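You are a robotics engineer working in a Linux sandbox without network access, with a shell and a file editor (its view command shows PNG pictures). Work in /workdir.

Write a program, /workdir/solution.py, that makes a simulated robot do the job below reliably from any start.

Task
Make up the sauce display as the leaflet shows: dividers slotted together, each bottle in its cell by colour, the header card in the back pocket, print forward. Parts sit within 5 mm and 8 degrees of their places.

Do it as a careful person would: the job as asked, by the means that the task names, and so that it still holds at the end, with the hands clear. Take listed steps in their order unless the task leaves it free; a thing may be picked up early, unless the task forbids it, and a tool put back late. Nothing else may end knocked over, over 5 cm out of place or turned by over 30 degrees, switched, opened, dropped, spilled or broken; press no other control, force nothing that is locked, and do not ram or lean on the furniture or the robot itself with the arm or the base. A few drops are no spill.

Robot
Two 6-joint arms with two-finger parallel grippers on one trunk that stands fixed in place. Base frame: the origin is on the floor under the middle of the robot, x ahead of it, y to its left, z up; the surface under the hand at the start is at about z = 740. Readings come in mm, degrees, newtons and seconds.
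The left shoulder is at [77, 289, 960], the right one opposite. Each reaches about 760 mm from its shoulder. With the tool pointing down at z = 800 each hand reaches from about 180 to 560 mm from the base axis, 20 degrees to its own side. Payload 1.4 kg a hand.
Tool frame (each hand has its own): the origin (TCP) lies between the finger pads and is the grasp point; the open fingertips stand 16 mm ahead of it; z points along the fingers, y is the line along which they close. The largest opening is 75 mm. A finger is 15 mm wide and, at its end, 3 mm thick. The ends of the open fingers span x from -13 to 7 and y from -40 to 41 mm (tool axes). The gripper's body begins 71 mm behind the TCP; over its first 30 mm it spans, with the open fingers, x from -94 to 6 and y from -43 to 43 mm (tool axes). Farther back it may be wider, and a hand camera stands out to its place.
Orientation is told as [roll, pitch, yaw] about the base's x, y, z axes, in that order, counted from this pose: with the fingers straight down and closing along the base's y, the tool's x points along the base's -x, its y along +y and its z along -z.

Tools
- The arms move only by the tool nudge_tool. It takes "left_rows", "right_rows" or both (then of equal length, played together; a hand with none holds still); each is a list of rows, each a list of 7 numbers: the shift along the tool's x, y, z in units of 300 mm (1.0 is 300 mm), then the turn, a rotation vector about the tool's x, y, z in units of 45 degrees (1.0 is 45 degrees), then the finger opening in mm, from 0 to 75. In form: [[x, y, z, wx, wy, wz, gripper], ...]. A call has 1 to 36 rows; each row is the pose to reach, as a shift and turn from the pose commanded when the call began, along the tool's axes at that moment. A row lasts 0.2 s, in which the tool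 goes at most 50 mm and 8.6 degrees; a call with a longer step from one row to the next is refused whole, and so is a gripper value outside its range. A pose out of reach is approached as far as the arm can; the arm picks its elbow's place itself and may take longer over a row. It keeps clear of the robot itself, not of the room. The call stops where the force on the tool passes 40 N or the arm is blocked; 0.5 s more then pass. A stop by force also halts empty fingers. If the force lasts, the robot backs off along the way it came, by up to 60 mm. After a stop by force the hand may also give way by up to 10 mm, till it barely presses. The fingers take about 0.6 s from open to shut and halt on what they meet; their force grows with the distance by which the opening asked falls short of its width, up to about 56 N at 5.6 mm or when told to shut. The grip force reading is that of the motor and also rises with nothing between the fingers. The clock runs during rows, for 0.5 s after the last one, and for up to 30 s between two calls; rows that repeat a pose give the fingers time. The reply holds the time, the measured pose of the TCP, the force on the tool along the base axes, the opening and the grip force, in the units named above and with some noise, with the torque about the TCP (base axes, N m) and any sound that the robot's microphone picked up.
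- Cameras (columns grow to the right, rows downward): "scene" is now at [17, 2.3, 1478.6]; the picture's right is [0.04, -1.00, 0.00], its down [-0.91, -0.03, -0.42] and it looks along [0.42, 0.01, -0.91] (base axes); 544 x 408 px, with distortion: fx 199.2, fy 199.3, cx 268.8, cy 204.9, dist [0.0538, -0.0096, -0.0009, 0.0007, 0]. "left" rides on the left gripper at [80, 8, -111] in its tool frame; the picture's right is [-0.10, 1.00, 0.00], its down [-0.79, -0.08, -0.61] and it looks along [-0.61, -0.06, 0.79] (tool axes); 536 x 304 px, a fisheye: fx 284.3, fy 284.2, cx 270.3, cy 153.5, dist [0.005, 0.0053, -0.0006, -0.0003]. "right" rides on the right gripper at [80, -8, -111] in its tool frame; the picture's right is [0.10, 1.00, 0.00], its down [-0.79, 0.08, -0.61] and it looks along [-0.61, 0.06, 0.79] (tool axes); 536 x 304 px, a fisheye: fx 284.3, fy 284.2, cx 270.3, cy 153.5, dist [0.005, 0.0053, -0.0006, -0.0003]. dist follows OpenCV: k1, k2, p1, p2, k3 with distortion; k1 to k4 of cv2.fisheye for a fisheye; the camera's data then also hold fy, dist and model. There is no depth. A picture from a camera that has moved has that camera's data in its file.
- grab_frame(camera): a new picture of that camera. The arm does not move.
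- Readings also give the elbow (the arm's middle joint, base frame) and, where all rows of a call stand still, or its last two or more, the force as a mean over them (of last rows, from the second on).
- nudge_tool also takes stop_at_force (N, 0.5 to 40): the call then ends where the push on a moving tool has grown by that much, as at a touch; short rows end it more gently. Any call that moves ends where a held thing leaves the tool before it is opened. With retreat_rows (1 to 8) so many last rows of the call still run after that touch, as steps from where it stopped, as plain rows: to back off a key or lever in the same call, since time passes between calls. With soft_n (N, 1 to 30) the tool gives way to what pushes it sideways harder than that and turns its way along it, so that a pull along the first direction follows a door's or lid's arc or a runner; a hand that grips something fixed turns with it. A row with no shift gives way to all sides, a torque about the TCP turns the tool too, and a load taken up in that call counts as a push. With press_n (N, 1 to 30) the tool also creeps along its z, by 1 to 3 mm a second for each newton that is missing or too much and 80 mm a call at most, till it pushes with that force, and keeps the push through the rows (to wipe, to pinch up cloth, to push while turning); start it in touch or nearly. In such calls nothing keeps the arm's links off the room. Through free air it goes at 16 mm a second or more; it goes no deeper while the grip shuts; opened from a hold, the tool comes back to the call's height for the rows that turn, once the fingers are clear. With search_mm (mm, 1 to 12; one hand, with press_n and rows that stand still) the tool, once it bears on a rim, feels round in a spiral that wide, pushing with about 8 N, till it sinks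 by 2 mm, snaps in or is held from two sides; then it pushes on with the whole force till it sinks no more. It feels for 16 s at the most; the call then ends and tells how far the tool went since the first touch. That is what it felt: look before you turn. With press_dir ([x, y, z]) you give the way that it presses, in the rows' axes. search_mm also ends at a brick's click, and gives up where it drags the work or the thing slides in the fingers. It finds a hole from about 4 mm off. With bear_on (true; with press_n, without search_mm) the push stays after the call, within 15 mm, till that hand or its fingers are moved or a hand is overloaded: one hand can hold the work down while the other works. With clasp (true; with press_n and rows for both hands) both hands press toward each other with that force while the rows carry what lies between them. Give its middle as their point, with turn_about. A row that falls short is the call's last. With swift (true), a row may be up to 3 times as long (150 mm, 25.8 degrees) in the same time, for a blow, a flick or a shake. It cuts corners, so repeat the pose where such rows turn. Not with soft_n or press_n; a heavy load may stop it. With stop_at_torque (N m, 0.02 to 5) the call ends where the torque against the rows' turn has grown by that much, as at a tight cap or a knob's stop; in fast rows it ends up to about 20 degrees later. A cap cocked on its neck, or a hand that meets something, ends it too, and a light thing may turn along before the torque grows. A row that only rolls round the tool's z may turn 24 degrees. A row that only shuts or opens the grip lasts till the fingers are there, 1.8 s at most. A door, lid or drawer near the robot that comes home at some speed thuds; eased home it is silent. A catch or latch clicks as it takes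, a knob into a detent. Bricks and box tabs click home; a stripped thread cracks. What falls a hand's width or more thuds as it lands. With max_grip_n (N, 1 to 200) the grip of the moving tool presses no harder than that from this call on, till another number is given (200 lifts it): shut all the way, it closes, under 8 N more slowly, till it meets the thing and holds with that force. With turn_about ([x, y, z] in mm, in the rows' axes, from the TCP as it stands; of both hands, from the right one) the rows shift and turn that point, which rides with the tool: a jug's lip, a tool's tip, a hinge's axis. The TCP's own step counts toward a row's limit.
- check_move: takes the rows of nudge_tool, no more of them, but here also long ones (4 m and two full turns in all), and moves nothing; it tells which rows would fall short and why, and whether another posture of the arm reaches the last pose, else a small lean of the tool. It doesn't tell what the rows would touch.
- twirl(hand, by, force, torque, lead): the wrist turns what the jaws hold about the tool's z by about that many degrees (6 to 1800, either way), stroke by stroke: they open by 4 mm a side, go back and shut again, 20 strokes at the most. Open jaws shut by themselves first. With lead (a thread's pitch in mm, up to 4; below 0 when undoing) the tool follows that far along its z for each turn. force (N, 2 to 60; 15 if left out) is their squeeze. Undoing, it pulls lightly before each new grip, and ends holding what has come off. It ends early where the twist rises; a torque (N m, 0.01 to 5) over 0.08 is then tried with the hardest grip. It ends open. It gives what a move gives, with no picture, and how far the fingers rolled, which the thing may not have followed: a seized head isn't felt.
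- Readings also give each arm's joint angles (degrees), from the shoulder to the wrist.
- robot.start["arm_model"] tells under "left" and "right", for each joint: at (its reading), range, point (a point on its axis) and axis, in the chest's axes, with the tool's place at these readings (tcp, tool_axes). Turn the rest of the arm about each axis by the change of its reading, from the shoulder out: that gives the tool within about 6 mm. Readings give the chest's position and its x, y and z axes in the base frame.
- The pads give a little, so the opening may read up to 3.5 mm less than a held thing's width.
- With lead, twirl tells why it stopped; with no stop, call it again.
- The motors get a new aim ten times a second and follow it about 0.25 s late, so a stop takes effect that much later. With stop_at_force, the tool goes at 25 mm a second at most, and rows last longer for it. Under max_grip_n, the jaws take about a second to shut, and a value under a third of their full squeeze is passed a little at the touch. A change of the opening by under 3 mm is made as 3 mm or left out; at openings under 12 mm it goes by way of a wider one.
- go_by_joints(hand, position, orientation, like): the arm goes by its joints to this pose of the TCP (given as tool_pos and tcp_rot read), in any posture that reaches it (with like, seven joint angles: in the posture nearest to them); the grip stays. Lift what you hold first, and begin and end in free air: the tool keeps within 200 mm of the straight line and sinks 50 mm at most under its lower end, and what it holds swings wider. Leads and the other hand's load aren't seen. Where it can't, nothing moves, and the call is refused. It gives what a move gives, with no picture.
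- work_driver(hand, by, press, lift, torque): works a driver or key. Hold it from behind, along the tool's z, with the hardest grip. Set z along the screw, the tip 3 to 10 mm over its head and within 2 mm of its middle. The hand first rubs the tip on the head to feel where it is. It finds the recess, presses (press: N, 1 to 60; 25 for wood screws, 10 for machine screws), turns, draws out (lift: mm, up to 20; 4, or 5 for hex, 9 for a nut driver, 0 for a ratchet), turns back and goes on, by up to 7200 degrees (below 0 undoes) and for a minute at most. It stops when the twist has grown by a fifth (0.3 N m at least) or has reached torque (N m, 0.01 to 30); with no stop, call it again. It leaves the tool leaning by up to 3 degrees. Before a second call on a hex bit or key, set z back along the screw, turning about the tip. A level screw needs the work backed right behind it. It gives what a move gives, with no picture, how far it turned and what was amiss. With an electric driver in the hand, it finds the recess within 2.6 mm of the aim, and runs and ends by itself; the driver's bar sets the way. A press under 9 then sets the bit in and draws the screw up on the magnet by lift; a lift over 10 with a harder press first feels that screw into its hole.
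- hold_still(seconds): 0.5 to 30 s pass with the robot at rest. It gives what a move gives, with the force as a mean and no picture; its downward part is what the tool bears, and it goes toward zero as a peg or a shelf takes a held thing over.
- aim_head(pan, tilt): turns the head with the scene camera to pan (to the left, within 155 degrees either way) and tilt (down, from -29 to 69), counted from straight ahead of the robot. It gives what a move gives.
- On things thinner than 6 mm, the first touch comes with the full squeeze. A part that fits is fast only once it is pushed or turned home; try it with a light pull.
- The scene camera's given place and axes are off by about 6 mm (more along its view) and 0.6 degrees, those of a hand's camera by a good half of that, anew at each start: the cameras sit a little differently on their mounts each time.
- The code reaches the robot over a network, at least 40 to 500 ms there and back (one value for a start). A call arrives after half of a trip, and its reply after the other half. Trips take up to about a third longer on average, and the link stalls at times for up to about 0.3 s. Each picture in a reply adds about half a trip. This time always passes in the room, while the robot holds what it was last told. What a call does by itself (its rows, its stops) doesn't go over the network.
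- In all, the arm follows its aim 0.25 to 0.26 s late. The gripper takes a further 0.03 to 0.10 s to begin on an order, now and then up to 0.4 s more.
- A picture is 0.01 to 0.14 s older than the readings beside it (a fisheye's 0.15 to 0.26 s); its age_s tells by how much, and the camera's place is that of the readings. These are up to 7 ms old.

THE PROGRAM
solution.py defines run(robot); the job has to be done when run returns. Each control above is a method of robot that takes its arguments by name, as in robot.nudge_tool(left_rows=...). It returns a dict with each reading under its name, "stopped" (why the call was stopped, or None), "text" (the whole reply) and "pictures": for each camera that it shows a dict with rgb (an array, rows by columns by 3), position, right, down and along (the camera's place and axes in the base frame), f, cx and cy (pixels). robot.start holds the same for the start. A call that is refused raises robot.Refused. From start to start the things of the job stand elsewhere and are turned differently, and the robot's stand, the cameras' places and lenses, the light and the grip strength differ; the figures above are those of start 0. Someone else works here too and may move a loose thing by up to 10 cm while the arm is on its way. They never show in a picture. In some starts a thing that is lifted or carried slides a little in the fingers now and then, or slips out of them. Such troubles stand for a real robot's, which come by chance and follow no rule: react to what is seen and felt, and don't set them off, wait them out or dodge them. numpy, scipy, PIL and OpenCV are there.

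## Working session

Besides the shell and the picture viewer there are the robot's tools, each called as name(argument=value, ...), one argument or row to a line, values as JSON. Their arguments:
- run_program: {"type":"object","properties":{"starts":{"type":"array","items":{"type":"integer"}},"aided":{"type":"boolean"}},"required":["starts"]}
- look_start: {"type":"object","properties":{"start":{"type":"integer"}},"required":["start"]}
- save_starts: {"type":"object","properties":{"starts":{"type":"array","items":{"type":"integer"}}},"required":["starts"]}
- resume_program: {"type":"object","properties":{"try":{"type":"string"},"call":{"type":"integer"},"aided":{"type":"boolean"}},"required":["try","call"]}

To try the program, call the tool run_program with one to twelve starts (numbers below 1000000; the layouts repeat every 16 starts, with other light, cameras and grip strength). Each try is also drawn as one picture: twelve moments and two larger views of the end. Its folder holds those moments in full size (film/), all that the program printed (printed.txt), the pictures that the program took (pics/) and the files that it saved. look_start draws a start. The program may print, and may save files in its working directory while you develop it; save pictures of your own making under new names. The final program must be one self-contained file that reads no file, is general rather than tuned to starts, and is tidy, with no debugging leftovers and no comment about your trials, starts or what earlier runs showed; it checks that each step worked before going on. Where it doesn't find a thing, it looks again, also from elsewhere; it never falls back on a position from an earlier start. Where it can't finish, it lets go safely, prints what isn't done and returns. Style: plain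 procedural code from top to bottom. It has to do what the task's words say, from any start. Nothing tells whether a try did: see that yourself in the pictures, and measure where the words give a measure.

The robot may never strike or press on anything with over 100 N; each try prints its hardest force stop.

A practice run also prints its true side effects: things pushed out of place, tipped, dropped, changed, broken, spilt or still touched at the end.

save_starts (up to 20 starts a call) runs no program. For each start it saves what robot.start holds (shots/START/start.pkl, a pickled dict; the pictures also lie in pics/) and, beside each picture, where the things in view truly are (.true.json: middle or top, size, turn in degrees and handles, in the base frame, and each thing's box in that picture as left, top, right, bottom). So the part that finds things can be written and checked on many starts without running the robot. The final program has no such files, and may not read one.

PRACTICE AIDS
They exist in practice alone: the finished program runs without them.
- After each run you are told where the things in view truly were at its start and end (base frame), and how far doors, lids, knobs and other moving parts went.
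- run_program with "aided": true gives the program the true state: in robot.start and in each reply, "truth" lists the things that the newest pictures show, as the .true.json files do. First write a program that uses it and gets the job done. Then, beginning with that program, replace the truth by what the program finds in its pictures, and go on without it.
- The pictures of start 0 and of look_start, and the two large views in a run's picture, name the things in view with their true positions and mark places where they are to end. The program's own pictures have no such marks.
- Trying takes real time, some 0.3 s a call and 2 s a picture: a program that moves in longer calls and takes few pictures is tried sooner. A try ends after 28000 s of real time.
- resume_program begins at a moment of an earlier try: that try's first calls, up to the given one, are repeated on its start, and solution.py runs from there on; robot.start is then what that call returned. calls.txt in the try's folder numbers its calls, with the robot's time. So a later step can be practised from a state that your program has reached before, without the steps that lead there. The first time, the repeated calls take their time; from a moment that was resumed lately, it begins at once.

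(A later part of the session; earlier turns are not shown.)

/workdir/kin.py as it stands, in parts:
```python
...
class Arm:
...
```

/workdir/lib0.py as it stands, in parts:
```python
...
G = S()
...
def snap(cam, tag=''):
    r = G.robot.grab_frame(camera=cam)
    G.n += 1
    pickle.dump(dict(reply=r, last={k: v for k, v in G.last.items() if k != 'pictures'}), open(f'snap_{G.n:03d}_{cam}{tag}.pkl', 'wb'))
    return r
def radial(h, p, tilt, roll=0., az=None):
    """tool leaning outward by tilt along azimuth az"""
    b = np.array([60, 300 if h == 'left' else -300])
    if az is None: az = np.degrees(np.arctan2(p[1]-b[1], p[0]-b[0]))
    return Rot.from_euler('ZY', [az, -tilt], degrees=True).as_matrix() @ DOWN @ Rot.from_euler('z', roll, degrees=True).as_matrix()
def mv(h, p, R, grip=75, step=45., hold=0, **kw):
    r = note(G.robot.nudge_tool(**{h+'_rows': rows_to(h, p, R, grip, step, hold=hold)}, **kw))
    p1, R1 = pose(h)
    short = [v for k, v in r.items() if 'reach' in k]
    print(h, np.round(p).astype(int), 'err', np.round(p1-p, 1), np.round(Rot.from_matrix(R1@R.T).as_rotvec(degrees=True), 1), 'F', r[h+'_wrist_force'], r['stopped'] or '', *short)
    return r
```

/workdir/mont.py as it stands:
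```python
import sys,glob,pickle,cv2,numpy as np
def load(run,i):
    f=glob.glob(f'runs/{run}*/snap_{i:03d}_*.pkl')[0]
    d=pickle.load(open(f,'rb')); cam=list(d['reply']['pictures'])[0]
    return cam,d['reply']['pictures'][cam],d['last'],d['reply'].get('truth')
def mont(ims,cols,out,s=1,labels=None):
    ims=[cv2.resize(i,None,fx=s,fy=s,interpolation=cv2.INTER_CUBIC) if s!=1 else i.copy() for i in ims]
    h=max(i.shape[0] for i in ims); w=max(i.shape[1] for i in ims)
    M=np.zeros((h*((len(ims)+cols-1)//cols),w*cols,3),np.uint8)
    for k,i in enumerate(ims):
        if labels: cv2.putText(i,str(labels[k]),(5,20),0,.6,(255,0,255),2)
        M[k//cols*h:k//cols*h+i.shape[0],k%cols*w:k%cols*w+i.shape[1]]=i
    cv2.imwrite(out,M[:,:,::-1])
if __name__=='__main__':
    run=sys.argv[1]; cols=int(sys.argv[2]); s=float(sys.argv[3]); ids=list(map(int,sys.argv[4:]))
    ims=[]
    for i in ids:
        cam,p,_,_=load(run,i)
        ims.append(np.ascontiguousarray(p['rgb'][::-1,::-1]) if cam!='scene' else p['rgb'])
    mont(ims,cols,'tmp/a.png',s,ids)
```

View /workdir/tmp/a.png

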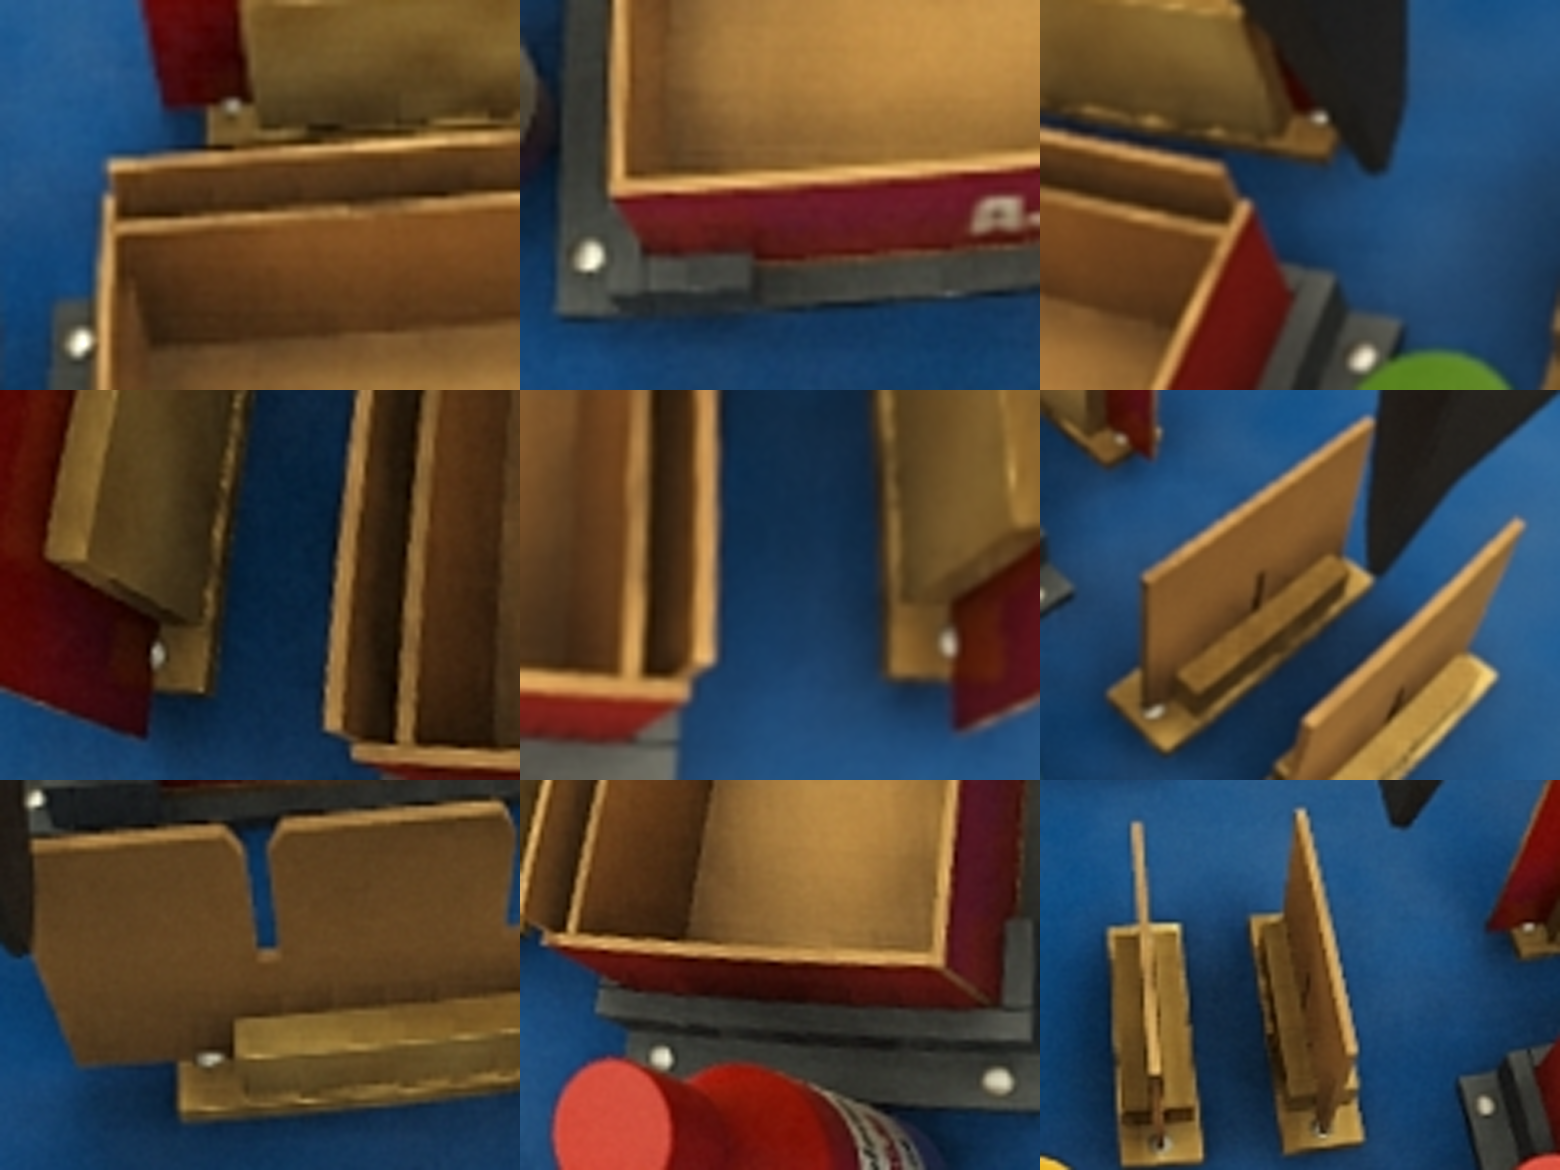

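```bash
cd /workdir; cat > vis0.py <<'E'
import numpy as np, cv2
from scipy.spatial.transform import Rotation as Rot
from scipy.ndimage import gaussian_filter1d
np.set_printoptions(precision=1,suppress=True,linewidth=170)
# colour: top, side
PAINT={'table':((20,75,135),)*2,'card':((205,150,80),(135,88,38)),'floor':((185,135,68),)*2,'wood':((165,128,58),(112,86,38)),
 'red':((115,15,22),)*2,'steel':((66,72,70),(36,42,46)),'none':((np.nan,)*3,)*2}
QUADS=[(0,1,3,2),(4,6,7,5),(0,4,5,1),(2,3,7,6),(0,2,6,4),(1,5,7,3)]
EDGES=np.array([(a,a|b) for b in(1,2,4) for a in range(8) if not a&b])
def hexa(v,paint,red=(),name=''):
    v=np.array(v,float); q=v[np.array(QUADS)]
    n=np.cross(q[:,2]-q[:,0],q[:,3]-q[:,1]); n/=np.linalg.norm(n,axis=1)[:,None]
    c=v.mean(0); n*=np.sign(((q.mean(1)-c)*n).sum(1))[:,None]
    top,side=np.array(PAINT[paint],float); up=np.clip(n[:,2:],0,1)
    col=top*up+side*(1-up)
    for i in red: col[i]=PAINT['red'][0]
    return dict(v=v,n=n,d=(q.mean(1)*n).sum(1),col=col,c=c,r=np.linalg.norm(v-c,axis=1).max(),name=name,paint=paint)
def box(x,y,z,paint,red=(),name=''):
    return hexa([(a,b,c) for a in sorted(x) for b in sorted(y) for c in sorted(z)],paint,red,name)
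def blob(pts,col=(np.nan,)*3,name=''):
    from scipy.spatial import ConvexHull
    v=np.array(pts,float); e=np.unique(ConvexHull(v).equations.round(5),axis=0); c=v.mean(0)
    return dict(v=v,n=e[:,:3],d=-e[:,3],col=np.tile(np.array(col,float),(len(e),1)),c=c,r=np.linalg.norm(v-c,axis=1).max(),name=name,paint='none')
def placed(s,R,t):
    n=s['n']@R.T
    return dict(s,v=s['v']@R.T+t,n=n,d=s['d']+n@t,c=R@s['c']+t)
def cast(solids,o,D):
    depth=np.where(D[:,2]<-1e-6,-o[2]/np.minimum(D[:,2],-1e-6),1e9)
    col=np.tile(np.array(PAINT['table'][0],float),(len(D),1))
    hit=o+D*depth[:,None]
    col[(hit[:,0]<-190)|(hit[:,0]>480)|(np.abs(hit[:,1])>560)]=np.nan
    for s in solids:
        to=s['c']-o; L=np.linalg.norm(to)
        i=np.flatnonzero(D@to>np.sqrt(L*L-s['r']**2)) if L>s['r'] else np.arange(len(D))
        if not len(i): continue
        den=D[i]@s['n'].T; den[np.abs(den)<1e-12]=1e-12; t=(s['d']-s['n']@o)/den
        tin=np.where(den<0,t,-1e9); f=tin.argmax(1); tin=tin.max(1); tout=np.where(den>0,t,1e9).min(1)
        k=(tin<tout)&(tin>0)&(tin<depth[i])
        depth[i[k]]=tin[k]; col[i[k]]=s['col'][f[k]]
    return depth,col
def project(p,P):
    r=np.hypot(P[:,0],P[:,1])+1e-9; k=p['dist']; th=np.arctan2(r,P[:,2])
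    s=th*(1+k[0]*th**2+k[1]*th**4+k[2]*th**6+k[3]*th**8)/r
    return np.c_[p['f']*s*P[:,0]+p['cx'],p['fy']*s*P[:,1]+p['cy']]
def rays(p,uv):
    x=(uv[:,0]-p['cx'])/p['f']; y=(uv[:,1]-p['cy'])/p['fy']; td=np.hypot(x,y)+1e-9; th=td; k=p['dist']
    for _ in range(4): th=td/(1+k[0]*th**2+k[1]*th**4+k[2]*th**6+k[3]*th**8)
    s=np.sin(th)/td
    return np.c_[x*s,y*s,np.cos(th)]
def campose(p):
    U,_,V=np.linalg.svd(np.array([p['right'],p['down'],p['along']]).T)
    return U@V,np.array(p['position'],float)
def render(p,R,o,solids,step=1):
    H,W=p['rgb'].shape[:2]; u,v=np.meshgrid(np.arange(0,W,step)+(step-1)/2,np.arange(0,H,step)+(step-1)/2)
    return cast(solids,o,rays(p,np.c_[u.ravel(),v.ravel()])@R.T)[1].reshape(*u.shape,3)
def samples(solids,gap=5.):
    I=[]
    for k,s in enumerate(solids):
        if s['paint']=='none': continue
        for a,b in EDGES:
            L=np.linalg.norm(s['v'][a]-s['v'][b]); n=int(L/gap+.5)
            if L>4: I+=[(k,a,b,(j+.5)/n) for j in range(n)]
    return np.array(I)
def points(solids,I):
    V=np.array([s['v'] if len(s['v'])==8 else np.zeros((8,3)) for s in solids]); k,a,b=I[:,:3].astype(int).T
    A,B=V[k,a],V[k,b]
    return A+(B-A)*I[:,3:],(B-A)/np.linalg.norm(B-A,axis=1)[:,None]
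def match(p,R,o,solids,X,T,reach,half=4,mask=None):
    img=p['rgb'].astype(np.float32); H,W=img.shape[:2]
    uv=project(p,(X-o)@R); m=3
    i=np.flatnonzero((uv[:,0]>m)&(uv[:,0]<W-1-m)&(uv[:,1]>m)&(uv[:,1]<H-1-m))
    if mask is not None: i=i[~mask[uv[i,1].astype(int),uv[i,0].astype(int)]]
    L=np.linalg.norm(X[i]-o,axis=1); i=i[cast(solids,o,(X[i]-o)/L[:,None])[0]>L-1.]
    uv=uv[i]; t=project(p,(X[i]+T[i]*.1-o)@R)-uv; t/=np.linalg.norm(t,axis=1)[:,None]; n=np.c_[-t[:,1],t[:,0]]
    fine=(np.arange(-(half+2)*4,(half+2)*4)+.5)/4
    col=cast(solids,o,rays(p,(uv[:,None]+n[:,None]*fine[:,None]).reshape(-1,2))@R.T)[1].reshape(len(i),-1,3)
    c=len(fine)//2
    k=np.isfinite(col).all((1,2))&(np.abs(col[:,c]-col[:,c-1]).sum(1)>30)
    i,uv,t,n,col=i[k],uv[k],t[k],n[k],col[k]
    col=gaussian_filter1d(col,3.,axis=1,mode='nearest'); col=((col[:,7:-8:2]+col[:,8:-7:2])/2)
    off=np.arange(-(half+reach)*2,(half+reach)*2+1)/2
    prof=0
    for a in(-1.5,0,1.5):
        q=(uv[:,None]+n[:,None]*off[:,None]+a*t[:,None]).astype(np.float32)
        prof=prof+cv2.remap(img,q[...,0],q[...,1],cv2.INTER_LINEAR,borderMode=cv2.BORDER_REPLICATE)/3
    a=np.diff(col,axis=1); b=np.lib.stride_tricks.sliding_window_view(np.diff(prof,axis=1),a.shape[1],axis=1)
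    score=np.einsum('ntc,nsct->ns',a,b)/np.sqrt((a*a).sum((1,2))[:,None]*((b*b).sum((2,3))+60))
    return i,uv,n,score
def peaks(score,prior=None):
    S=score.shape[1]; s=(np.arange(S)-S//2)/2
    j=(score if prior is None else score-.15*(s/prior)**2).argmax(1).clip(1,S-2); r=np.arange(len(j))
    a,b,c=score[r,j-1],score[r,j],score[r,j+1]
    return s[j]+np.clip((a-c)/(2*np.minimum(a-2*b+c,-1e-6)),-1,1)/2,b
def overlay(p,R,o,solids,s=3,pts=None):
    big=dict(p,f=p['f']*s,fy=p['fy']*s,cx=(p['cx']+.5)*s-.5,cy=(p['cy']+.5)*s-.5)
    im=cv2.resize(p['rgb'],None,fx=s,fy=s,interpolation=cv2.INTER_CUBIC)
    X,T=points(solids,samples(solids,2.)); L=np.linalg.norm(X-o,axis=1); X=X[cast(solids,o,(X-o)/L[:,None])[0]>L-1.]
    for u,v in project(big,(X-o)@R): cv2.circle(im,(int(round(u)),int(round(v))),1,(0,255,255),-1)
    return np.ascontiguousarray(im[::-1,::-1])
E
cat > model0.py <<'E'
from vis0 import *
G0=dict(xc=468.,hx=46.2,hy=117.5,t=3.,zt=56.,zf=6.,xs=57.,px0=53.,px1=58.5,pz=58.,phy=117.5,
 jx0=-62.,jx1=58.,jy=146.,jz=3.,rw=8.,rz=15.,rx0=-52.,rx1=58.,
 lby=92.,lbx=14.,bz=6.,lry=80.,lrx=10.,lrz=20.,sbx=48.,sby=14.,srx=35.,sry=10.,srz=20.,hby=102.,hbx=14.,hry=90.,hrx=10.,hrz=45.,gap=2.,slot=2.5,mouth=5.,cham=4.,slz=40.)
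def long_div(g,x):
    S=[box((x-1.5,x+1.5),(-116,116),(6,g['slz']),'card')]
    for k in range(5):
        a,b=(k-2.5)*47,(k-1.5)*47
        lo=(-116,)*2 if k==0 else (a+g['slot'],a+g['mouth']); hi=(116,)*2 if k==4 else (b-g['slot'],b-g['mouth'])
        S.append(box((x-1.5,x+1.5),(lo[0],hi[0]),(g['slz'],74-g['cham']),'card'))
        S.append(hexa([(xx,yy[j],z) for xx in(x-1.5,x+1.5) for yy in(lo,hi) for j,z in enumerate((74-g['cham'],74))],'card'))
    return S
def model(g,bottles=()):
    # frame: table top z=0, x,y as base, x minus 468
    hx,hy,t,zt=g['hx'],g['hy'],g['t'],g['zt']; S=[]
    S+=[box((-hx-t,-hx),(-hy,hy),(g['jz'],zt),'card',[0]),box((hx,hx+t),(-hy,hy),(g['jz'],zt),'card'),box((-hx,hx),(-hy,hy),(g['jz'],g['zf']),'floor')]
    S+=[hexa([(x+dx,y,z) for dx in(0,t) for y in(-g['phy'],g['phy']) for x,z in((g['px0'],6),(g['px1'],g['pz']))],'card')]
    S+=[box((g['jx0'],g['jx1']),(-g['jy'],g['jy']),(0,g['jz']),'steel')]
    for s in(-1,1):
        S+=[box((-hx-t,g['xs']),(s*hy,s*(hy+t)),(g['jz'],zt),'card',[0,2 if s<0 else 3])]
        S+=[box((g['rx0'],g['rx1']),(s*(hy+t),s*(hy+t+g['rw'])),(g['jz'],g['rz']),'steel')]
    S=[placed(s,np.eye(3),np.array([g['xc']-468,0,0])) for s in S]
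    x=335-468
    S+=long_div(g,x)+[box((x-g['lbx'],x+g['lbx']),(-g['lby'],g['lby']),(0,g['bz']),'wood')]
    S+=[box((x+s*g['gap'],x+s*g['lrx']),(-g['lry'],g['lry']),(g['bz'],g['lrz']),'wood') for s in(-1,1)]
    x=590-468
    S+=[box((x-1.5,x+1.5),(-115.5,115.5),(6,191),'card',[0]),box((x-g['hbx'],x+g['hbx']),(-g['hby'],g['hby']),(0,g['bz']),'wood')]
    S+=[box((x+s*g['gap'],x+s*g['hrx']),(-g['hry'],g['hry']),(g['bz'],g['hrz']),'wood') for s in(-1,1)]
    x=560-468
    for y in(-250,-195,195,250):
        S+=[box((x-45,x+45),(y-1.5,y+1.5),(6,74),'card'),box((x-g['sbx'],x+g['sbx']),(y-g['sby'],y+g['sby']),(0,g['bz']),'wood')]
        S+=[box((x-g['srx'],x+g['srx']),(y+s*g['gap'],y+s*g['sry']),(g['bz'],g['srz']),'wood') for s in(-1,1)]
    return S+list(bottles)
a=np.arange(12)*np.pi/6
def bottle(x,y): return blob([(x+r*np.cos(b),y+r*np.sin(b),z) for r,z in((23,0),(23,80),(15,114)) for b in a])
B0=[bottle(x-468,y) for x,y in[(296,321),(453,165),(330,227),(504,392),(360,-342),(468,279),(454,-191),(568,-394),(358,-215),(444,-329)]]
def gmask(cam):
    m=np.zeros((304,536),np.uint8)
    if cam=='left': polys=[[(85,90),(130,0),(590,0),(675,88),(645,155),(515,285),(495,262),(493,42),(388,42),(388,80),(268,94),(290,300),(272,302),(125,160)]]
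    else: polys=[[(130,88),(215,0),(635,0),(678,95),(645,155),(505,295),(488,285),(508,92),(390,84),(390,46),(300,46),(298,260),(282,278),(160,150)]]
    for q in polys: cv2.fillPoly(m,[(np.array(q)/1.5).astype(np.int32)],1)
    return cv2.dilate(m[::-1,::-1].copy(),np.ones((11,11),np.uint8))>0
E
cat > t1.py <<'E'
from model0 import *
from mont import *
init={11:[12,-2.5,-4.1,1.6,1,1.6],17:[10.6,-7.7,.4,3,2.3,1.2],26:[32.5,.5,4.9,-1.7,4.6,4.1],9:[11.8,-3.9,-1.4,.4,1.9,1.4]}
S=model(G0,B0); ims=[]
for i,d in init.items():
    cam,p,_,_=load('004',i); R,o=campose(p); R=Rot.from_rotvec(d[3:],degrees=True).as_matrix()@R; o=o+d[:3]-[468,0,740]
    ims.append(overlay(p,R,o,S,2)[:,150:950])
mont(ims,2,'tmp/a.png')
E
python3 t1.py
```

```text
(no output)
```

View /workdir/tmp/a.png

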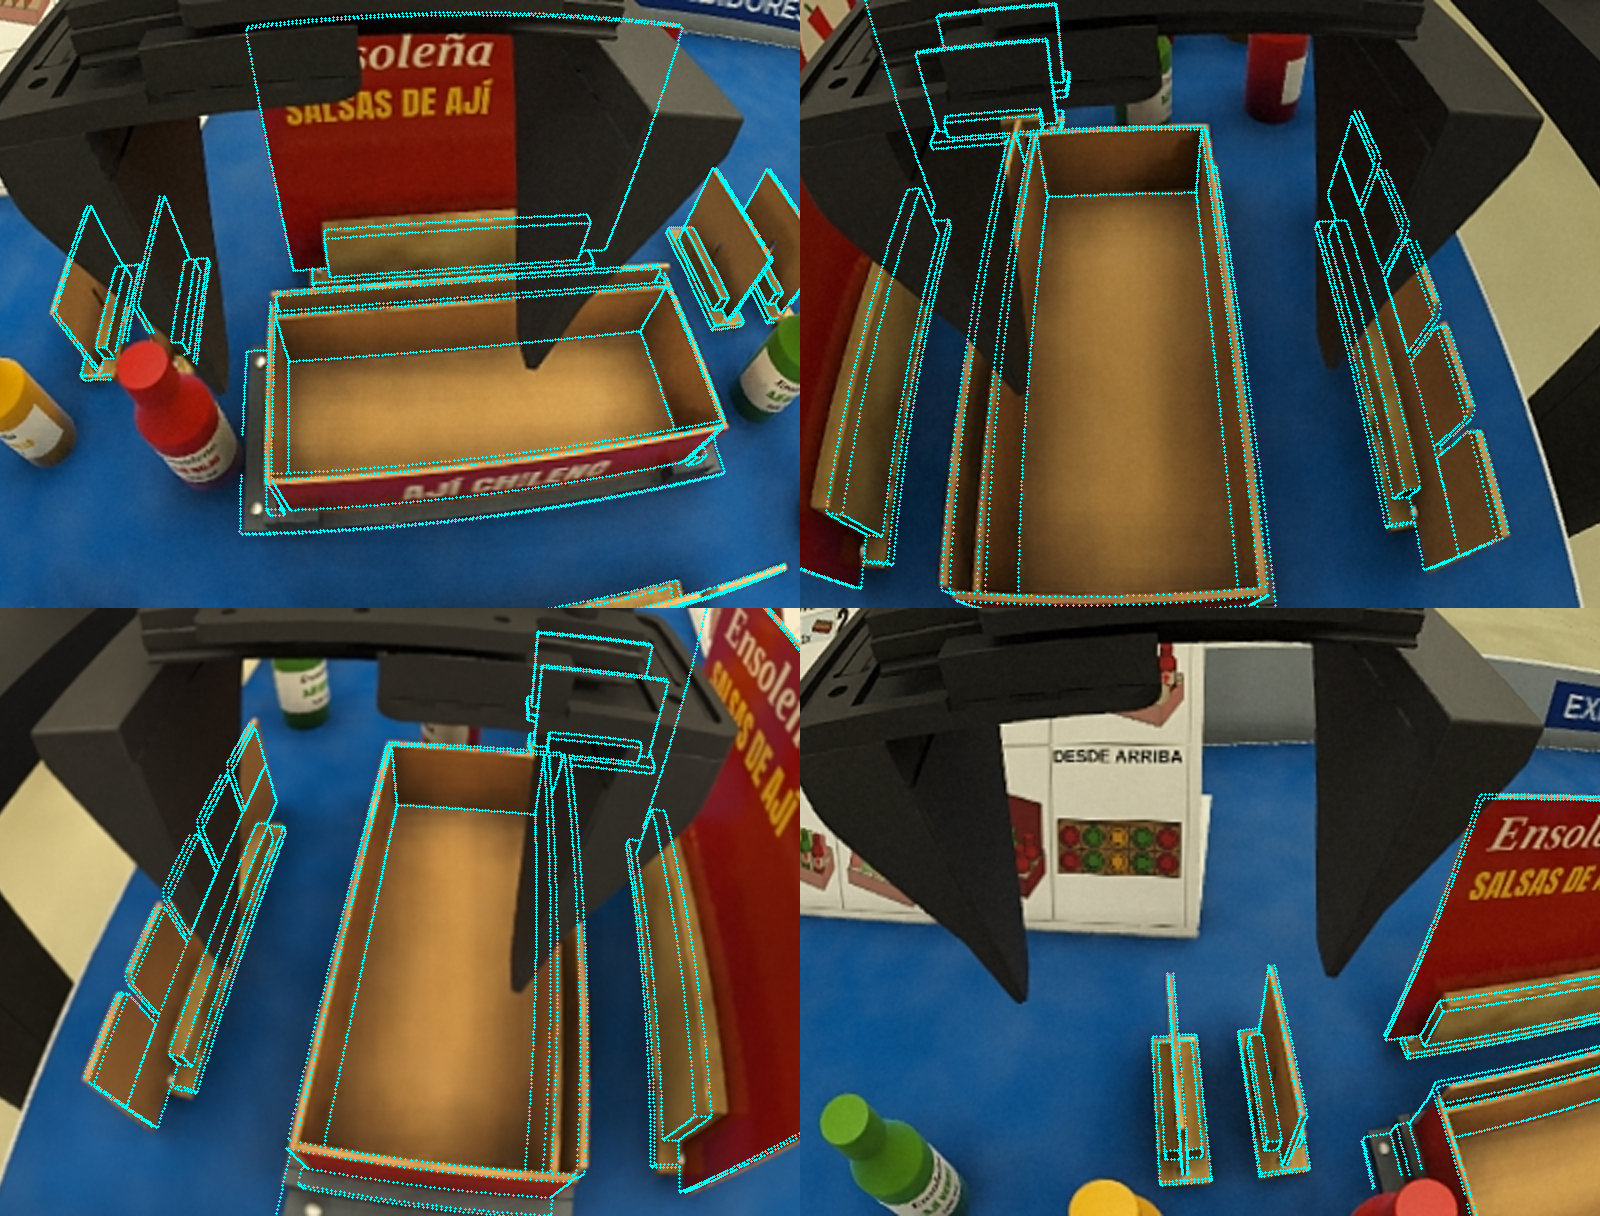

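```bash
cd /workdir; cat >> vis0.py <<'E'
def hues(c):
    r,g,b=c[...,0],c[...,1],c[...,2]
    return np.stack([np.clip(((b-r)/(b+r+25)-.15)*5,0,1),np.clip(((r-g)/(r+g+15)-.35)*6,0,1),np.clip(((r-b)/(r+b+25)-.15)*5,0,1)],-1)
def flow(p,R,o,X):
    """pixel motion per camera shift (mm) and turn (deg), both in fixture axes"""
    d=X-o; uv=project(p,d@R); J=[]
    for e in np.eye(3): J.append((project(p,(d-.1*e)@R)-uv)/.1)
    for e in np.eye(3): J.append((project(p,(d-np.radians(.02)*np.cross(e,d))@R)-uv)/.02)
    return np.stack(J,-1)
def moved(R0,o0,d): return Rot.from_rotvec(d[3:],degrees=True).as_matrix()@R0,o0+d[:3]
def coarse(p,R0,o0,solids,mask,C,d=None,sig=(6,6,6,4,4,4,2.5,2.5,2.5,1.5,1.5,1.5)):
    st=4; H,W=mask.shape; h,w=H//st,W//st; d=np.zeros(6) if d is None else d.copy()
    obs=cv2.resize(hues(p['rgb'].astype(np.float32)),(w,h),interpolation=cv2.INTER_AREA)
    free=cv2.resize(mask.astype(np.float32),(w,h),interpolation=cv2.INTER_AREA)<.1
    u,v=np.meshgrid(np.arange(w)*st+1.5,np.arange(h)*st+1.5); D0=rays(p,np.c_[u.ravel(),v.ravel()]); Ci=np.linalg.inv(C)
    for s in sig:
        R,o=moved(R0,o0,d); D=D0@R.T; depth,col=cast(solids,o,D); col=col.reshape(h,w,3)
        ok=(free&np.isfinite(col[...,0])).astype(np.float32); pred=hues(np.nan_to_num(col)).astype(np.float32)
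        wt=cv2.GaussianBlur(ok,(0,0),s)[...,None]+1e-3
        a,b=(cv2.GaussianBlur(x*ok[...,None],(0,0),s)/wt for x in(pred,obs))
        gy,gx=np.gradient((a+b)/2,st,axis=(0,1)); k=(ok>0).ravel()&(np.abs(gx)+np.abs(gy)).sum(2).ravel().__gt__(.002)
        F=flow(p,R,o,o+D[k]*depth[k,None]); J=(gx.reshape(-1,3)[k][:,:,None]*F[:,None,0]+gy.reshape(-1,3)[k][:,:,None]*F[:,None,1]).reshape(-1,6)
        r=(a-b).reshape(-1,3)[k].ravel(); wq=1/(1+(r/.5)**2)/(.2**2*s*s*4)
        d+=np.linalg.solve(J.T@(J*wq[:,None])+Ci,J.T@(wq*r)-Ci@d)
    return d
def fine(p,R0,o0,solids,mask,C,d,reaches=(8,6,4,3,2),I=None):
    I=samples(solids) if I is None else I; X,T=points(solids,I); Ci=np.linalg.inv(C); d=d.copy()
    for reach in reaches:
        R,o=moved(R0,o0,d); i,uv,n,score=match(p,R,o,solids,X,T,reach,mask=mask)
        s,q=peaks(score,reach); J=np.einsum('na,nab->nb',n,flow(p,R,o,X[i])); e=np.zeros(6)
        for c in np.geomspace(reach/2,max(.5,reach/6),6):
            w=np.clip((q-.5)*3,0,1)/(1+((s-J@e)/c)**2)**2/(c*c*4)
            Hs=J.T@(J*w[:,None]); e=np.linalg.solve(Hs+Ci,J.T@(w*s)-Ci@d)
        d+=e
    r=s-J@e; good=(q>.6)&(np.abs(r)<1)
    return d,dict(n=len(i),good=good.mean(),rms=r[good].std(),H=Hs,i=i,uv=uv+n*s[:,None],nrm=n,q=q,r=r)
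E
cat > t2.py <<'E'
from model0 import *
from mont import *
import time,pickle
S=model(G0,B0); C=np.diag([15,15,15,3,3,3.])**2; out={}
for i in range(9,29):
    cam,p,_,_=load('004',i); R,o=campose(p); o=o-[468,0,740]; m=gmask(cam); t=time.time()
    d0=coarse(p,R,o,S,m,C); t1=time.time(); d,f=fine(p,R,o,S,m,C,d0)
    print(i,cam,d0,d,f['n'],'%.2f %.2f  %.2fs %.2fs'%(f['good'],f['rms'],t1-t,time.time()-t1)); out[i]=d
pickle.dump(out,open('tmp/d004.pkl','wb'))
E
python3 t2.py
```

```text
9 left [  5.  -10.4  -0.2   1.7   0.3   1.5] [17.7 -3.6 -4.4  0.2  2.3  1.3] 1098 0.66 0.45  0.11s 0.44s
10 left [-6.4 -9.4 -8.2  2.2 -1.9  1.2] [ 7.8 -6.6 -3.6  1.6  0.6  1.2] 1313 0.65 0.39  0.14s 0.61s
11 left [15.5 -0.8 -3.   1.5  1.7  1.3] [15.8 -2.3 -2.6  1.5  1.4  1.5] 1062 0.50 0.37  0.15s 0.44s
12 left [18.5 -2.3 -2.2  1.8  2.4  1.4] [23.   5.1  4.3  0.9  3.6  1.2] 848 0.45 0.39  0.14s 0.35s
13 left [13.3 -3.4 -8.6  2.2  0.9  1.4] [10.8 -3.6 -7.3  2.2  0.1  1.6] 835 0.43 0.28  0.16s 0.39s
14 left [12.6 -1.6 -7.3  2.   0.6  1.3] [10.9 -2.5 -7.6  2.1  0.   1.6] 516 0.59 0.33  0.15s 0.25s
15 left [13.8 -1.3 -3.1  1.3  1.6  1.4] [10.6 -1.9 -5.7  1.6  0.3  1.3] 686 0.61 0.31  0.15s 0.35s
16 left [ 7.5 -8.4 -1.9  2.1  1.4  1.2] [10.7 -8.4  1.3  2.1  2.   1.2] 1100 0.62 0.40  0.17s 0.52s
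17 left [10.5 -6.1 -1.9  2.4  2.4  1.3] [ 9.5 -7.5 -0.9  2.7  2.1  1.5] 715 0.67 0.41  0.15s 0.33s
18 left [ 9.1 -5.9 -3.5  2.   1.6  1.2] [ 9.2 -3.9 -2.3  1.7  1.5  1.1] 775 0.65 0.46  0.14s 0.38s
19 left [ 3.5 -6.1 -6.2  2.6  0.9  1.2] [-0.7 -4.9 -5.8  2.2  0.1  1.5] 829 0.59 0.34  0.13s 0.41s
20 left [ -6.9 -20.8  -8.5   4.1  -1.9   1.4] [ 5.6 -7.2 -5.   1.4  0.5  1.2] 1379 0.69 0.39  0.13s 0.64s
21 left [ -8.2 -14.   -2.4   2.3  -2.2   1.4] [ 7.1 -3.5 -0.   0.2  1.1  1.7] 1033 0.54 0.38  0.09s 0.59s
22 right [-5.1 -9.6  0.4  0.8  0.9  3. ] [  3.7 -10.2   2.    0.9   1.8   3.5] 1533 0.65 0.41  0.11s 0.78s
23 right [  3.  -12.    2.4  -0.5   1.9   3.7] [  8.1 -12.8   4.   -0.4   2.3   4. ] 1165 0.57 0.48  0.12s 0.49s
24 right [14.4 -7.6  4.  -0.9  2.6  3.6] [18.7 -9.5  5.3 -0.   3.6  3.3] 1120 0.65 0.40  0.14s 0.49s
25 right [22.3 -5.9  0.7 -0.8  2.8  4. ] [23.9 -8.9  1.9 -0.2  3.1  3.8] 1077 0.53 0.45  0.14s 0.52s
26 right [32.4  0.7  2.5 -1.4  4.7  4.2] [27.1  1.1  2.7 -1.5  3.7  3.9] 780 0.59 0.47  0.15s 0.32s
27 right [16.9 -8.8  5.6 -2.   2.7  3.7] [ 18.4 -10.4   7.4  -1.5   2.8   3.7] 1096 0.54 0.33  0.16s 0.48s
28 right [ 13.7 -12.2   5.6  -2.9   3.6   3.5] [ 12.8 -13.    7.   -2.5   3.    3.4] 804 0.56 0.41  0.14s 0.37s
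```

```bash
cd /workdir; cat > ba.py <<'E'
from model0 import *
from mont import *
import pickle,sys
g=dict(G0); g.update(hrz=52,hry=90,hrx=11,sbx=46,lrz=22,srz=22); keys=list(g); ds=pickle.load(open('tmp/d004.pkl','rb')); C=np.diag([15,15,15,3,3,3.])**2
P={i:load('004',i)[:2] for i in ds}; nk=len(keys)
for it,reach in enumerate((6,6,5,4,3,3,2,2)):
    S=model(g,B0); I=samples(S,4.); X,T=points(S,I)
    dX=np.stack([(points(model(dict(g,**{k:g[k]+.01}),B0),I)[0]-X)/.01 for k in keys],-1)
    Js=[];ss=[];qs=[]
    for a,i in enumerate(ds):
        cam,p=P[i]; R0,o0=campose(p); o0=o0-[468,0,740]; R,o=moved(R0,o0,ds[i])
        j,uv,n,score=match(p,R,o,S,X,T,reach,mask=gmask(cam)); s,q=peaks(score,reach)
        F=np.einsum('na,nab->nb',n,flow(p,R,o,X[j])); J=np.zeros((len(j),nk+6*len(ds)))
        J[:,:nk]=-np.einsum('nb,nbk->nk',F[:,:3],dX[j]); J[:,nk+6*a:nk+6*a+6]=F; Js.append(J); ss.append(s); qs.append(q)
    J=np.vstack(Js); s=np.concatenate(ss); q=np.concatenate(qs); e=np.zeros(J.shape[1])
    for c in np.geomspace(reach/1.5,max(.6,reach/4),6):
        w=np.clip((q-.5)*3,0,1)/(1+((s-J@e)/c)**2)**2; Hs=J.T@(J*w[:,None])+np.eye(len(e))*.05; e=np.linalg.solve(Hs,J.T@(w*s))
    for k,x in zip(keys,e): g[k]+=x
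    for a,i in enumerate(ds): ds[i]=ds[i]+e[nk+6*a:nk+6*a+6]
    r=s-J@e; good=(q>.6)&(abs(r)<1); print(it,good.mean().round(2),r[good].std().round(2))
sd=np.sqrt(np.diag(np.linalg.inv(Hs)))
print(', '.join(f'{k}={g[k]:.2f}({s:.2f})' for k,s in zip(keys,sd)))
for i in ds: print(i,ds[i])
pickle.dump((g,ds),open('tmp/ba.pkl','wb'))
ims=[]
for i in (11,15,23,19):
    cam,p=P[i]; R0,o0=campose(p); R,o=moved(R0,o0-[468,0,740],ds[i]); ims.append(overlay(p,R,o,model(g,B0),3)[312:,{11:500,15:450,23:100,19:100}[i]:][:,:800])
mont(ims,2,'tmp/a.png')
E
time python3 ba.py
```

```text
0 0.84 0.27
1 0.9 0.22
2 0.9 0.22
3 0.9 0.21
4 0.9 0.21
5 0.9 0.21
6 0.9 0.21
7 0.9 0.21
xc=464.97(0.05), hx=45.92(0.03), hy=117.19(0.05), t=2.97(0.03), zt=57.43(0.08), zf=9.72(0.11), xs=55.68(0.25), px0=57.52(0.56), px1=53.53(0.11), pz=69.38(0.16), phy=117.07(0.19), jx0=-57.67(0.06), jx1=64.61(0.38), jy=142.67(0.12), jz=5.87(0.14), rw=8.11(0.08), rz=20.34(0.20), rx0=-57.23(0.15), rx1=64.91(0.39), lby=93.75(0.15), lbx=14.01(0.05), bz=5.72(0.09), lry=79.74(0.15), lrx=11.95(0.06), lrz=21.07(0.15), sbx=48.87(0.11), sby=14.08(0.06), srx=34.72(0.14), sry=11.86(0.06), srz=21.13(0.13), hby=103.97(0.17), hbx=13.82(0.09), hry=89.94(0.13), hrx=12.39(0.09), hrz=54.31(0.10), gap=2.41(0.05), slot=2.17(0.11), mouth=5.24(0.33), cham=5.79(0.71), slz=38.80(0.48)
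9 [10.  -5.3 -1.8  0.6  1.4  1.3]
10 [ 8.4 -7.1 -3.6  1.5  0.8  1.4]
11 [10.6 -2.7 -5.5  1.6  0.6  1.5]
12 [11.7 -2.8 -6.5  1.7  0.5  1.5]
13 [11.7 -2.4 -7.7  1.9  0.4  1.5]
14 [11.7 -1.6 -7.8  1.9  0.2  1.5]
15 [10.5 -2.1 -5.5  1.6  0.4  1.4]
16 [ 3.5 -8.4 -3.5  2.   0.5  1.4]
17 [ 0.4 -5.6 -3.3  2.1  0.5  1.7]
18 [ 0.9 -5.6 -4.9  1.8  0.1  1.5]
19 [-0.4 -5.1 -3.5  2.1  0.2  1.6]
20 [ 6.6 -7.4 -3.6  1.4  0.7  1.2]
21 [ 9.8 -5.7 -3.3 -0.1  1.2  1.4]
22 [ 4.9 -9.7  4.6  0.8  2.1  3.4]
23 [  4.1 -11.4   4.7  -0.4   2.3   3.5]
24 [10.1 -9.   3.1 -0.4  1.9  3.4]
25 [13.9 -6.   1.6 -0.6  1.6  3.4]
26 [17.4 -2.2  1.2 -0.6  2.1  3.4]
27 [ 13.3 -10.3   3.8  -1.5   1.6   3.7]
28 [  8.3 -14.1   3.2  -2.4   1.8   3.6]
real	0m21.090s
user	0m40.146s
sys	0m0.349s
```

View /workdir/tmp/a.png

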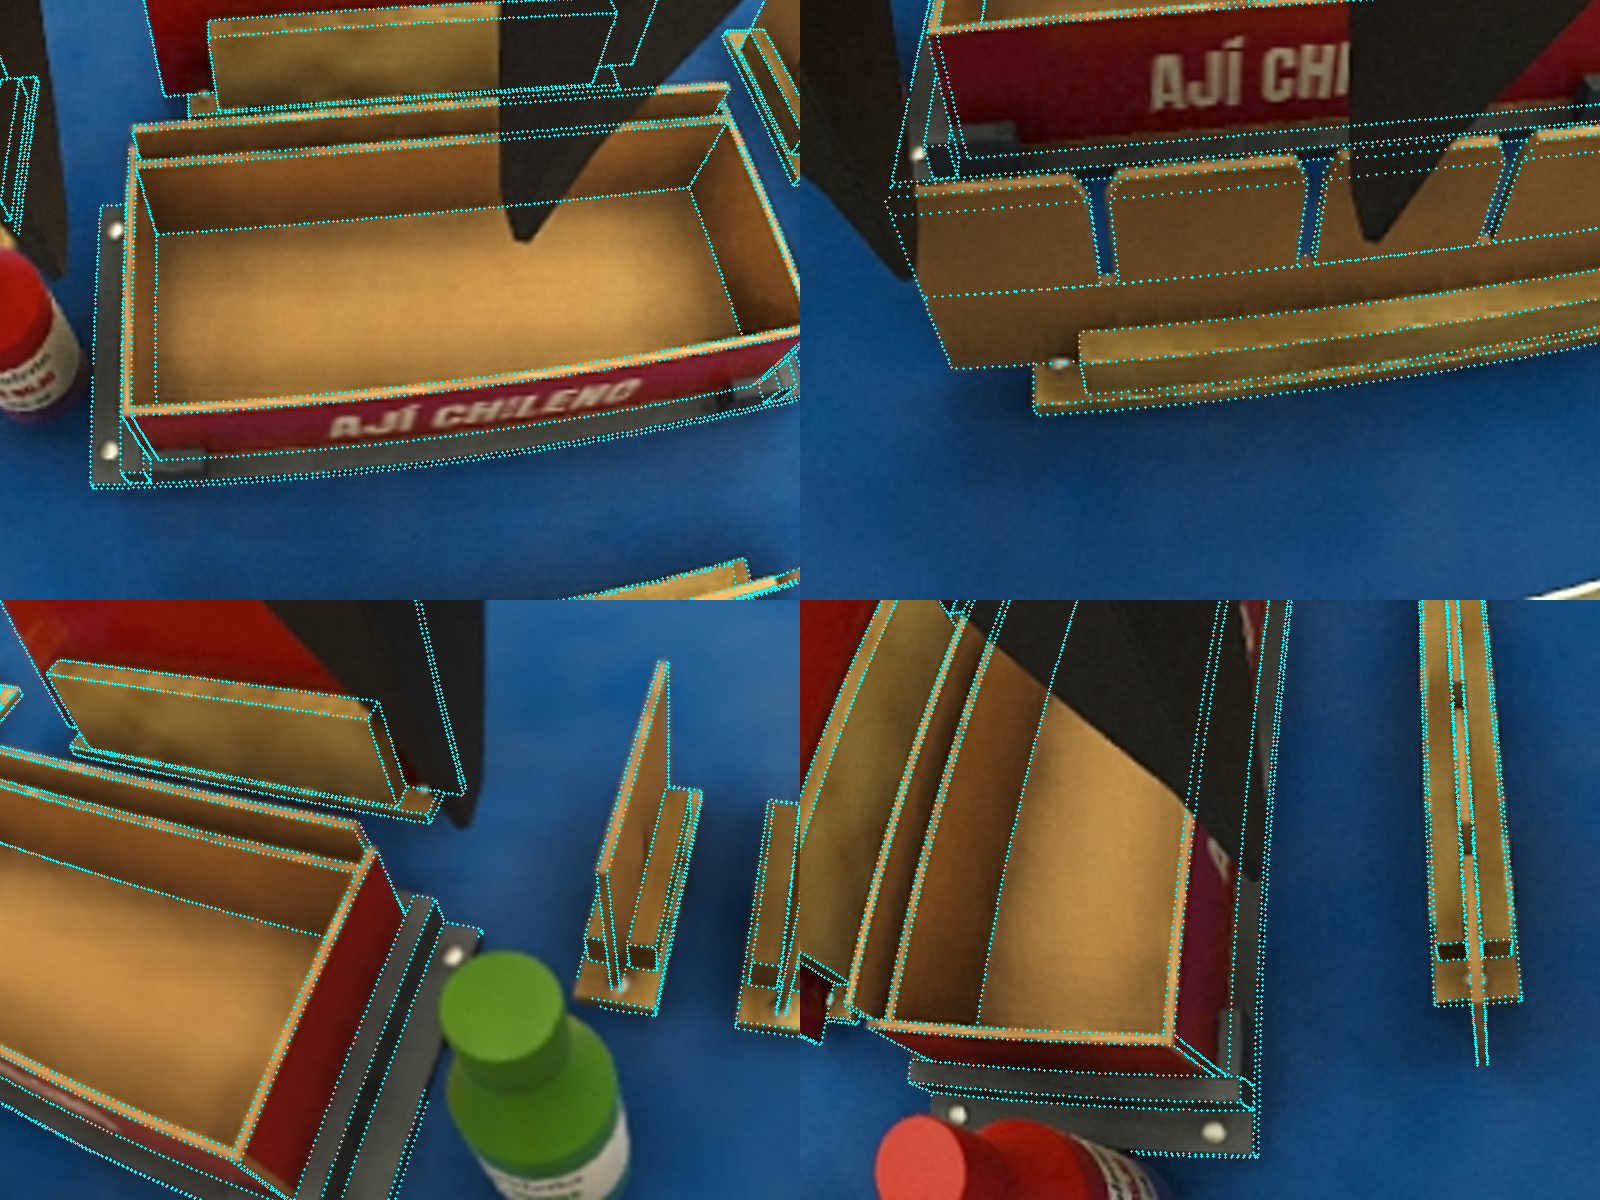

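```bash
cd /workdir; cat kin.py lib0.py > solution.py; cat >> solution.py <<'E'
def run(robot):
    G.robot = robot; G.last = robot.start
    A = {h: Arm(robot.start, h) for h in ('left', 'right')}
    def v(h, p, tilt, roll=0, az=None, grip=75, cam=None):
        mv(h, p, radial(h, p, tilt, roll, az), grip, hold=3)
        if cam != '': snap(cam or h)
    L='left'; R='right'
    v(L,[380,200,960],0,az=0,cam='')
    v(R,[380,-200,960],0,az=0,cam='')
    for g in (75,60,45,30,15,0):
        v(L,[380,200,960],0,az=0,grip=g); v(R,[380,-200,960],0,az=0,grip=g)
    v(L,[380,100,930],0,az=0,cam='')
    v(R,[380,-100,990],50,az=90)
    v(L,[380,100,930],0,az=0,grip=26,cam=R)
    v(L,[380,100,930],0,az=-90,grip=26,cam=R)
    v(L,[380,100,930],0,az=-90,grip=75,cam=R)
    v(L,[380,100,930],0,az=-45,grip=75,cam=R)
    v(L,[380,100,930],0,az=45,grip=75,cam=R)
    snap('scene')
E
```

```text
(no output)
```

run_program(
  starts=[0],
  aided=true,
)

```text
start 0: the program ran to its end; ended at 41 s after 40 calls; force stops 0; side effects: none; picture: runs/005_start0/film.png
truly, at the start (base frame, mm): long divider middle [335.0, 0.0, 780.0], turned -90.0 degrees; short divider middle [560.0, 250.0, 780.0], turned 0.0 degrees; short divider middle [560.0, 195.0, 780.0], turned 0.0 degrees; short divider middle [560.0, -195.0, 780.0], turned 0.0 degrees; short divider middle [560.0, -250.0, 780.0], turned 0.0 degrees; header card middle [590.0, 0.0, 838.0], turned -90.0 degrees; red sauce bottle middle [296.0, 321.0, 796.0], turned 138.0 degrees; red sauce bottle middle [453.0, 165.0, 796.0], turned -80.0 degrees; green sauce bottle middle [330.0, 227.0, 796.0], turned 64.0 degrees; green sauce bottle middle [504.0, 392.0, 796.0], turned -19.0 degrees; yellow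 sauce bottle middle [360.0, -342.0, 796.0], turned 110.0 degrees; yellow sauce bottle middle [468.0, 279.0, 796.0], turned -118.0 degrees; green sauce bottle middle [454.0, -191.0, 796.0], turned -95.0 degrees; green sauce bottle middle [568.0, -394.0, 796.0], turned -22.0 degrees; red sauce bottle middle [358.0, -215.0, 796.0], turned -60.0 degrees; red sauce bottle middle [444.0, -329.0, 796.0], turned 129.0 degrees
truly, at the end (base frame, mm): long divider middle [335.0, 0.0, 780.0], turned -90.0 degrees; short divider middle [560.0, 250.0, 780.0], turned 0.0 degrees; short divider middle [560.0, 195.0, 780.0], turned 0.0 degrees; short divider middle [560.0, -195.0, 780.0], turned 0.0 degrees; short divider middle [560.0, -250.0, 780.0], turned 0.0 degrees; header card middle [590.0, 0.0, 838.0], turned -90.0 degrees; red sauce bottle middle [296.0, 321.0, 796.0], turned 138.0 degrees; red sauce bottle middle [453.0, 165.0, 796.0], turned -80.0 degrees; green sauce bottle middle [330.0, 227.0, 796.0], turned 64.0 degrees; green sauce bottle middle [504.0, 392.0, 796.0], turned -19.0 degrees; yellow sauce bottle middle [360.0, -342.0, 796.0], turned 110.0 degrees; yellow sauce bottle middle [468.0, 279.0, 796.0], turned -118.0 degrees; green sauce bottle middle [454.0, -191.0, 796.0], turned -95.0 degrees; green sauce bottle middle [568.0, -394.0, 796.0], turned -22.0 degrees; red sauce bottle middle [358.0, -215.0, 796.0], turned -60.0 degrees; red sauce bottle middle [444.0, -329.0, 796.0], turned 129.0 degrees
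left [380 200 960] err [-2.   0.4  0.8] [ 0.3 -0.1  0.1] F [-1.8, 0.9, -0.1] 
right [ 380 -200  960] err [-0.4  0.7 -0.3] [ 0.1 -0.2 -0.1] F [-1.1, -0.4, 1.3] 
left [380 200 960] err [ 0.   0.2 -0.3] [0.3 0.  0.1] F [-0.9, -0.4, 0.4] 
right [ 380 -200  960] err [-0.3  0.2  0.1] [ 0.1 -0.2 -0.2] F [-0.9, 0.1, -0.3] 
left [380 200 960] err [ 1.1 -0.5  0.2] [-0.2 -0.2 -0.1] F [-0.7, -1.4, 0.0] 
right [ 380 -200  960] err [ 0.6 -0.2  0.4] [0.1 0.  0.3] F [-2.0, -0.3, 0.0] 
left [380 200 960] err [ 0.6 -0.5 -0.2] [-0.4  0.2 -0.1] F [-1.7, -0.7, 0.4] 
right [ 380 -200  960] err [ 0.1 -0.3 -0.2] [-0.3  0.2  0.2] F [-0.7, 1.4, -0.9] 
left [380 200 960] err [ 0.4 -0.2 -1.2] [ 0.   0.2 -0.2] F [0.2, -0.2, 0.1] 
right [ 380 -200  960] err [ 0.5 -0.2 -0.2] [-0.2  0.1 -0.1] F [-0.2, 0.2, 0.6] 
left [380 200 960] err [ 0.3  0.1 -1.1] [ 0.   0.1 -0.1] F [2.2, -1.3, 0.2] 
right [ 380 -200  960] err [ 0.4  0.2 -0.2] [ 0.1  0.2 -0.1] F [1.1, 0.6, 1.1] 
left [380 200 960] err [-0.3  0.2 -0.1] [-0.   0.3  0.1] F [-0.6, -0.6, -0.1] 
right [ 380 -200  960] err [-1.2  0.1 -0.4] [0.  0.2 0. ] F [1.7, 0.5, 0.4] 
left [380 100 930] err [-0.2  1.1  3.6] [-0.2 -0.   0.2] F [-1.6, 1.9, -0.9] 
right [ 380 -100  990] err [ 0.  -1.6  2. ] [ 0.  -0.8 -0.3] F [-0.8, 0.6, -0.8] 
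left [380 100 930] err [ 1.  -0.2 -0.7] [ 0.  -0.5  0.2] F [0.4, 0.5, 0.4] 
left [380 100 930] err [ 0.   0.3 -3.2] [0.4 0.4 0.4] F [2.0, -0.5, 0.5] 
left [380 100 930] err [-0.4 -0.2 -0.5] [ 0.2  0.1 -0.3] F [-0.1, -0.7, -0.8] 
left [380 100 930] err [ 0.  -2.3  3. ] [-0.3 -0.6 -0.7] F [0.2, -0.7, 0.2] 
left [380 100 930] err [-0.4  1.1 -1.8] [ 0.1  0.4 -0. ] F [1.9, -0.9, 0.5]
```

```bash
cd /workdir; python3 mont.py 005 3 1 1 5 11 2 6 12 13 14 15 16 17 18
```

```text
(no output)
```

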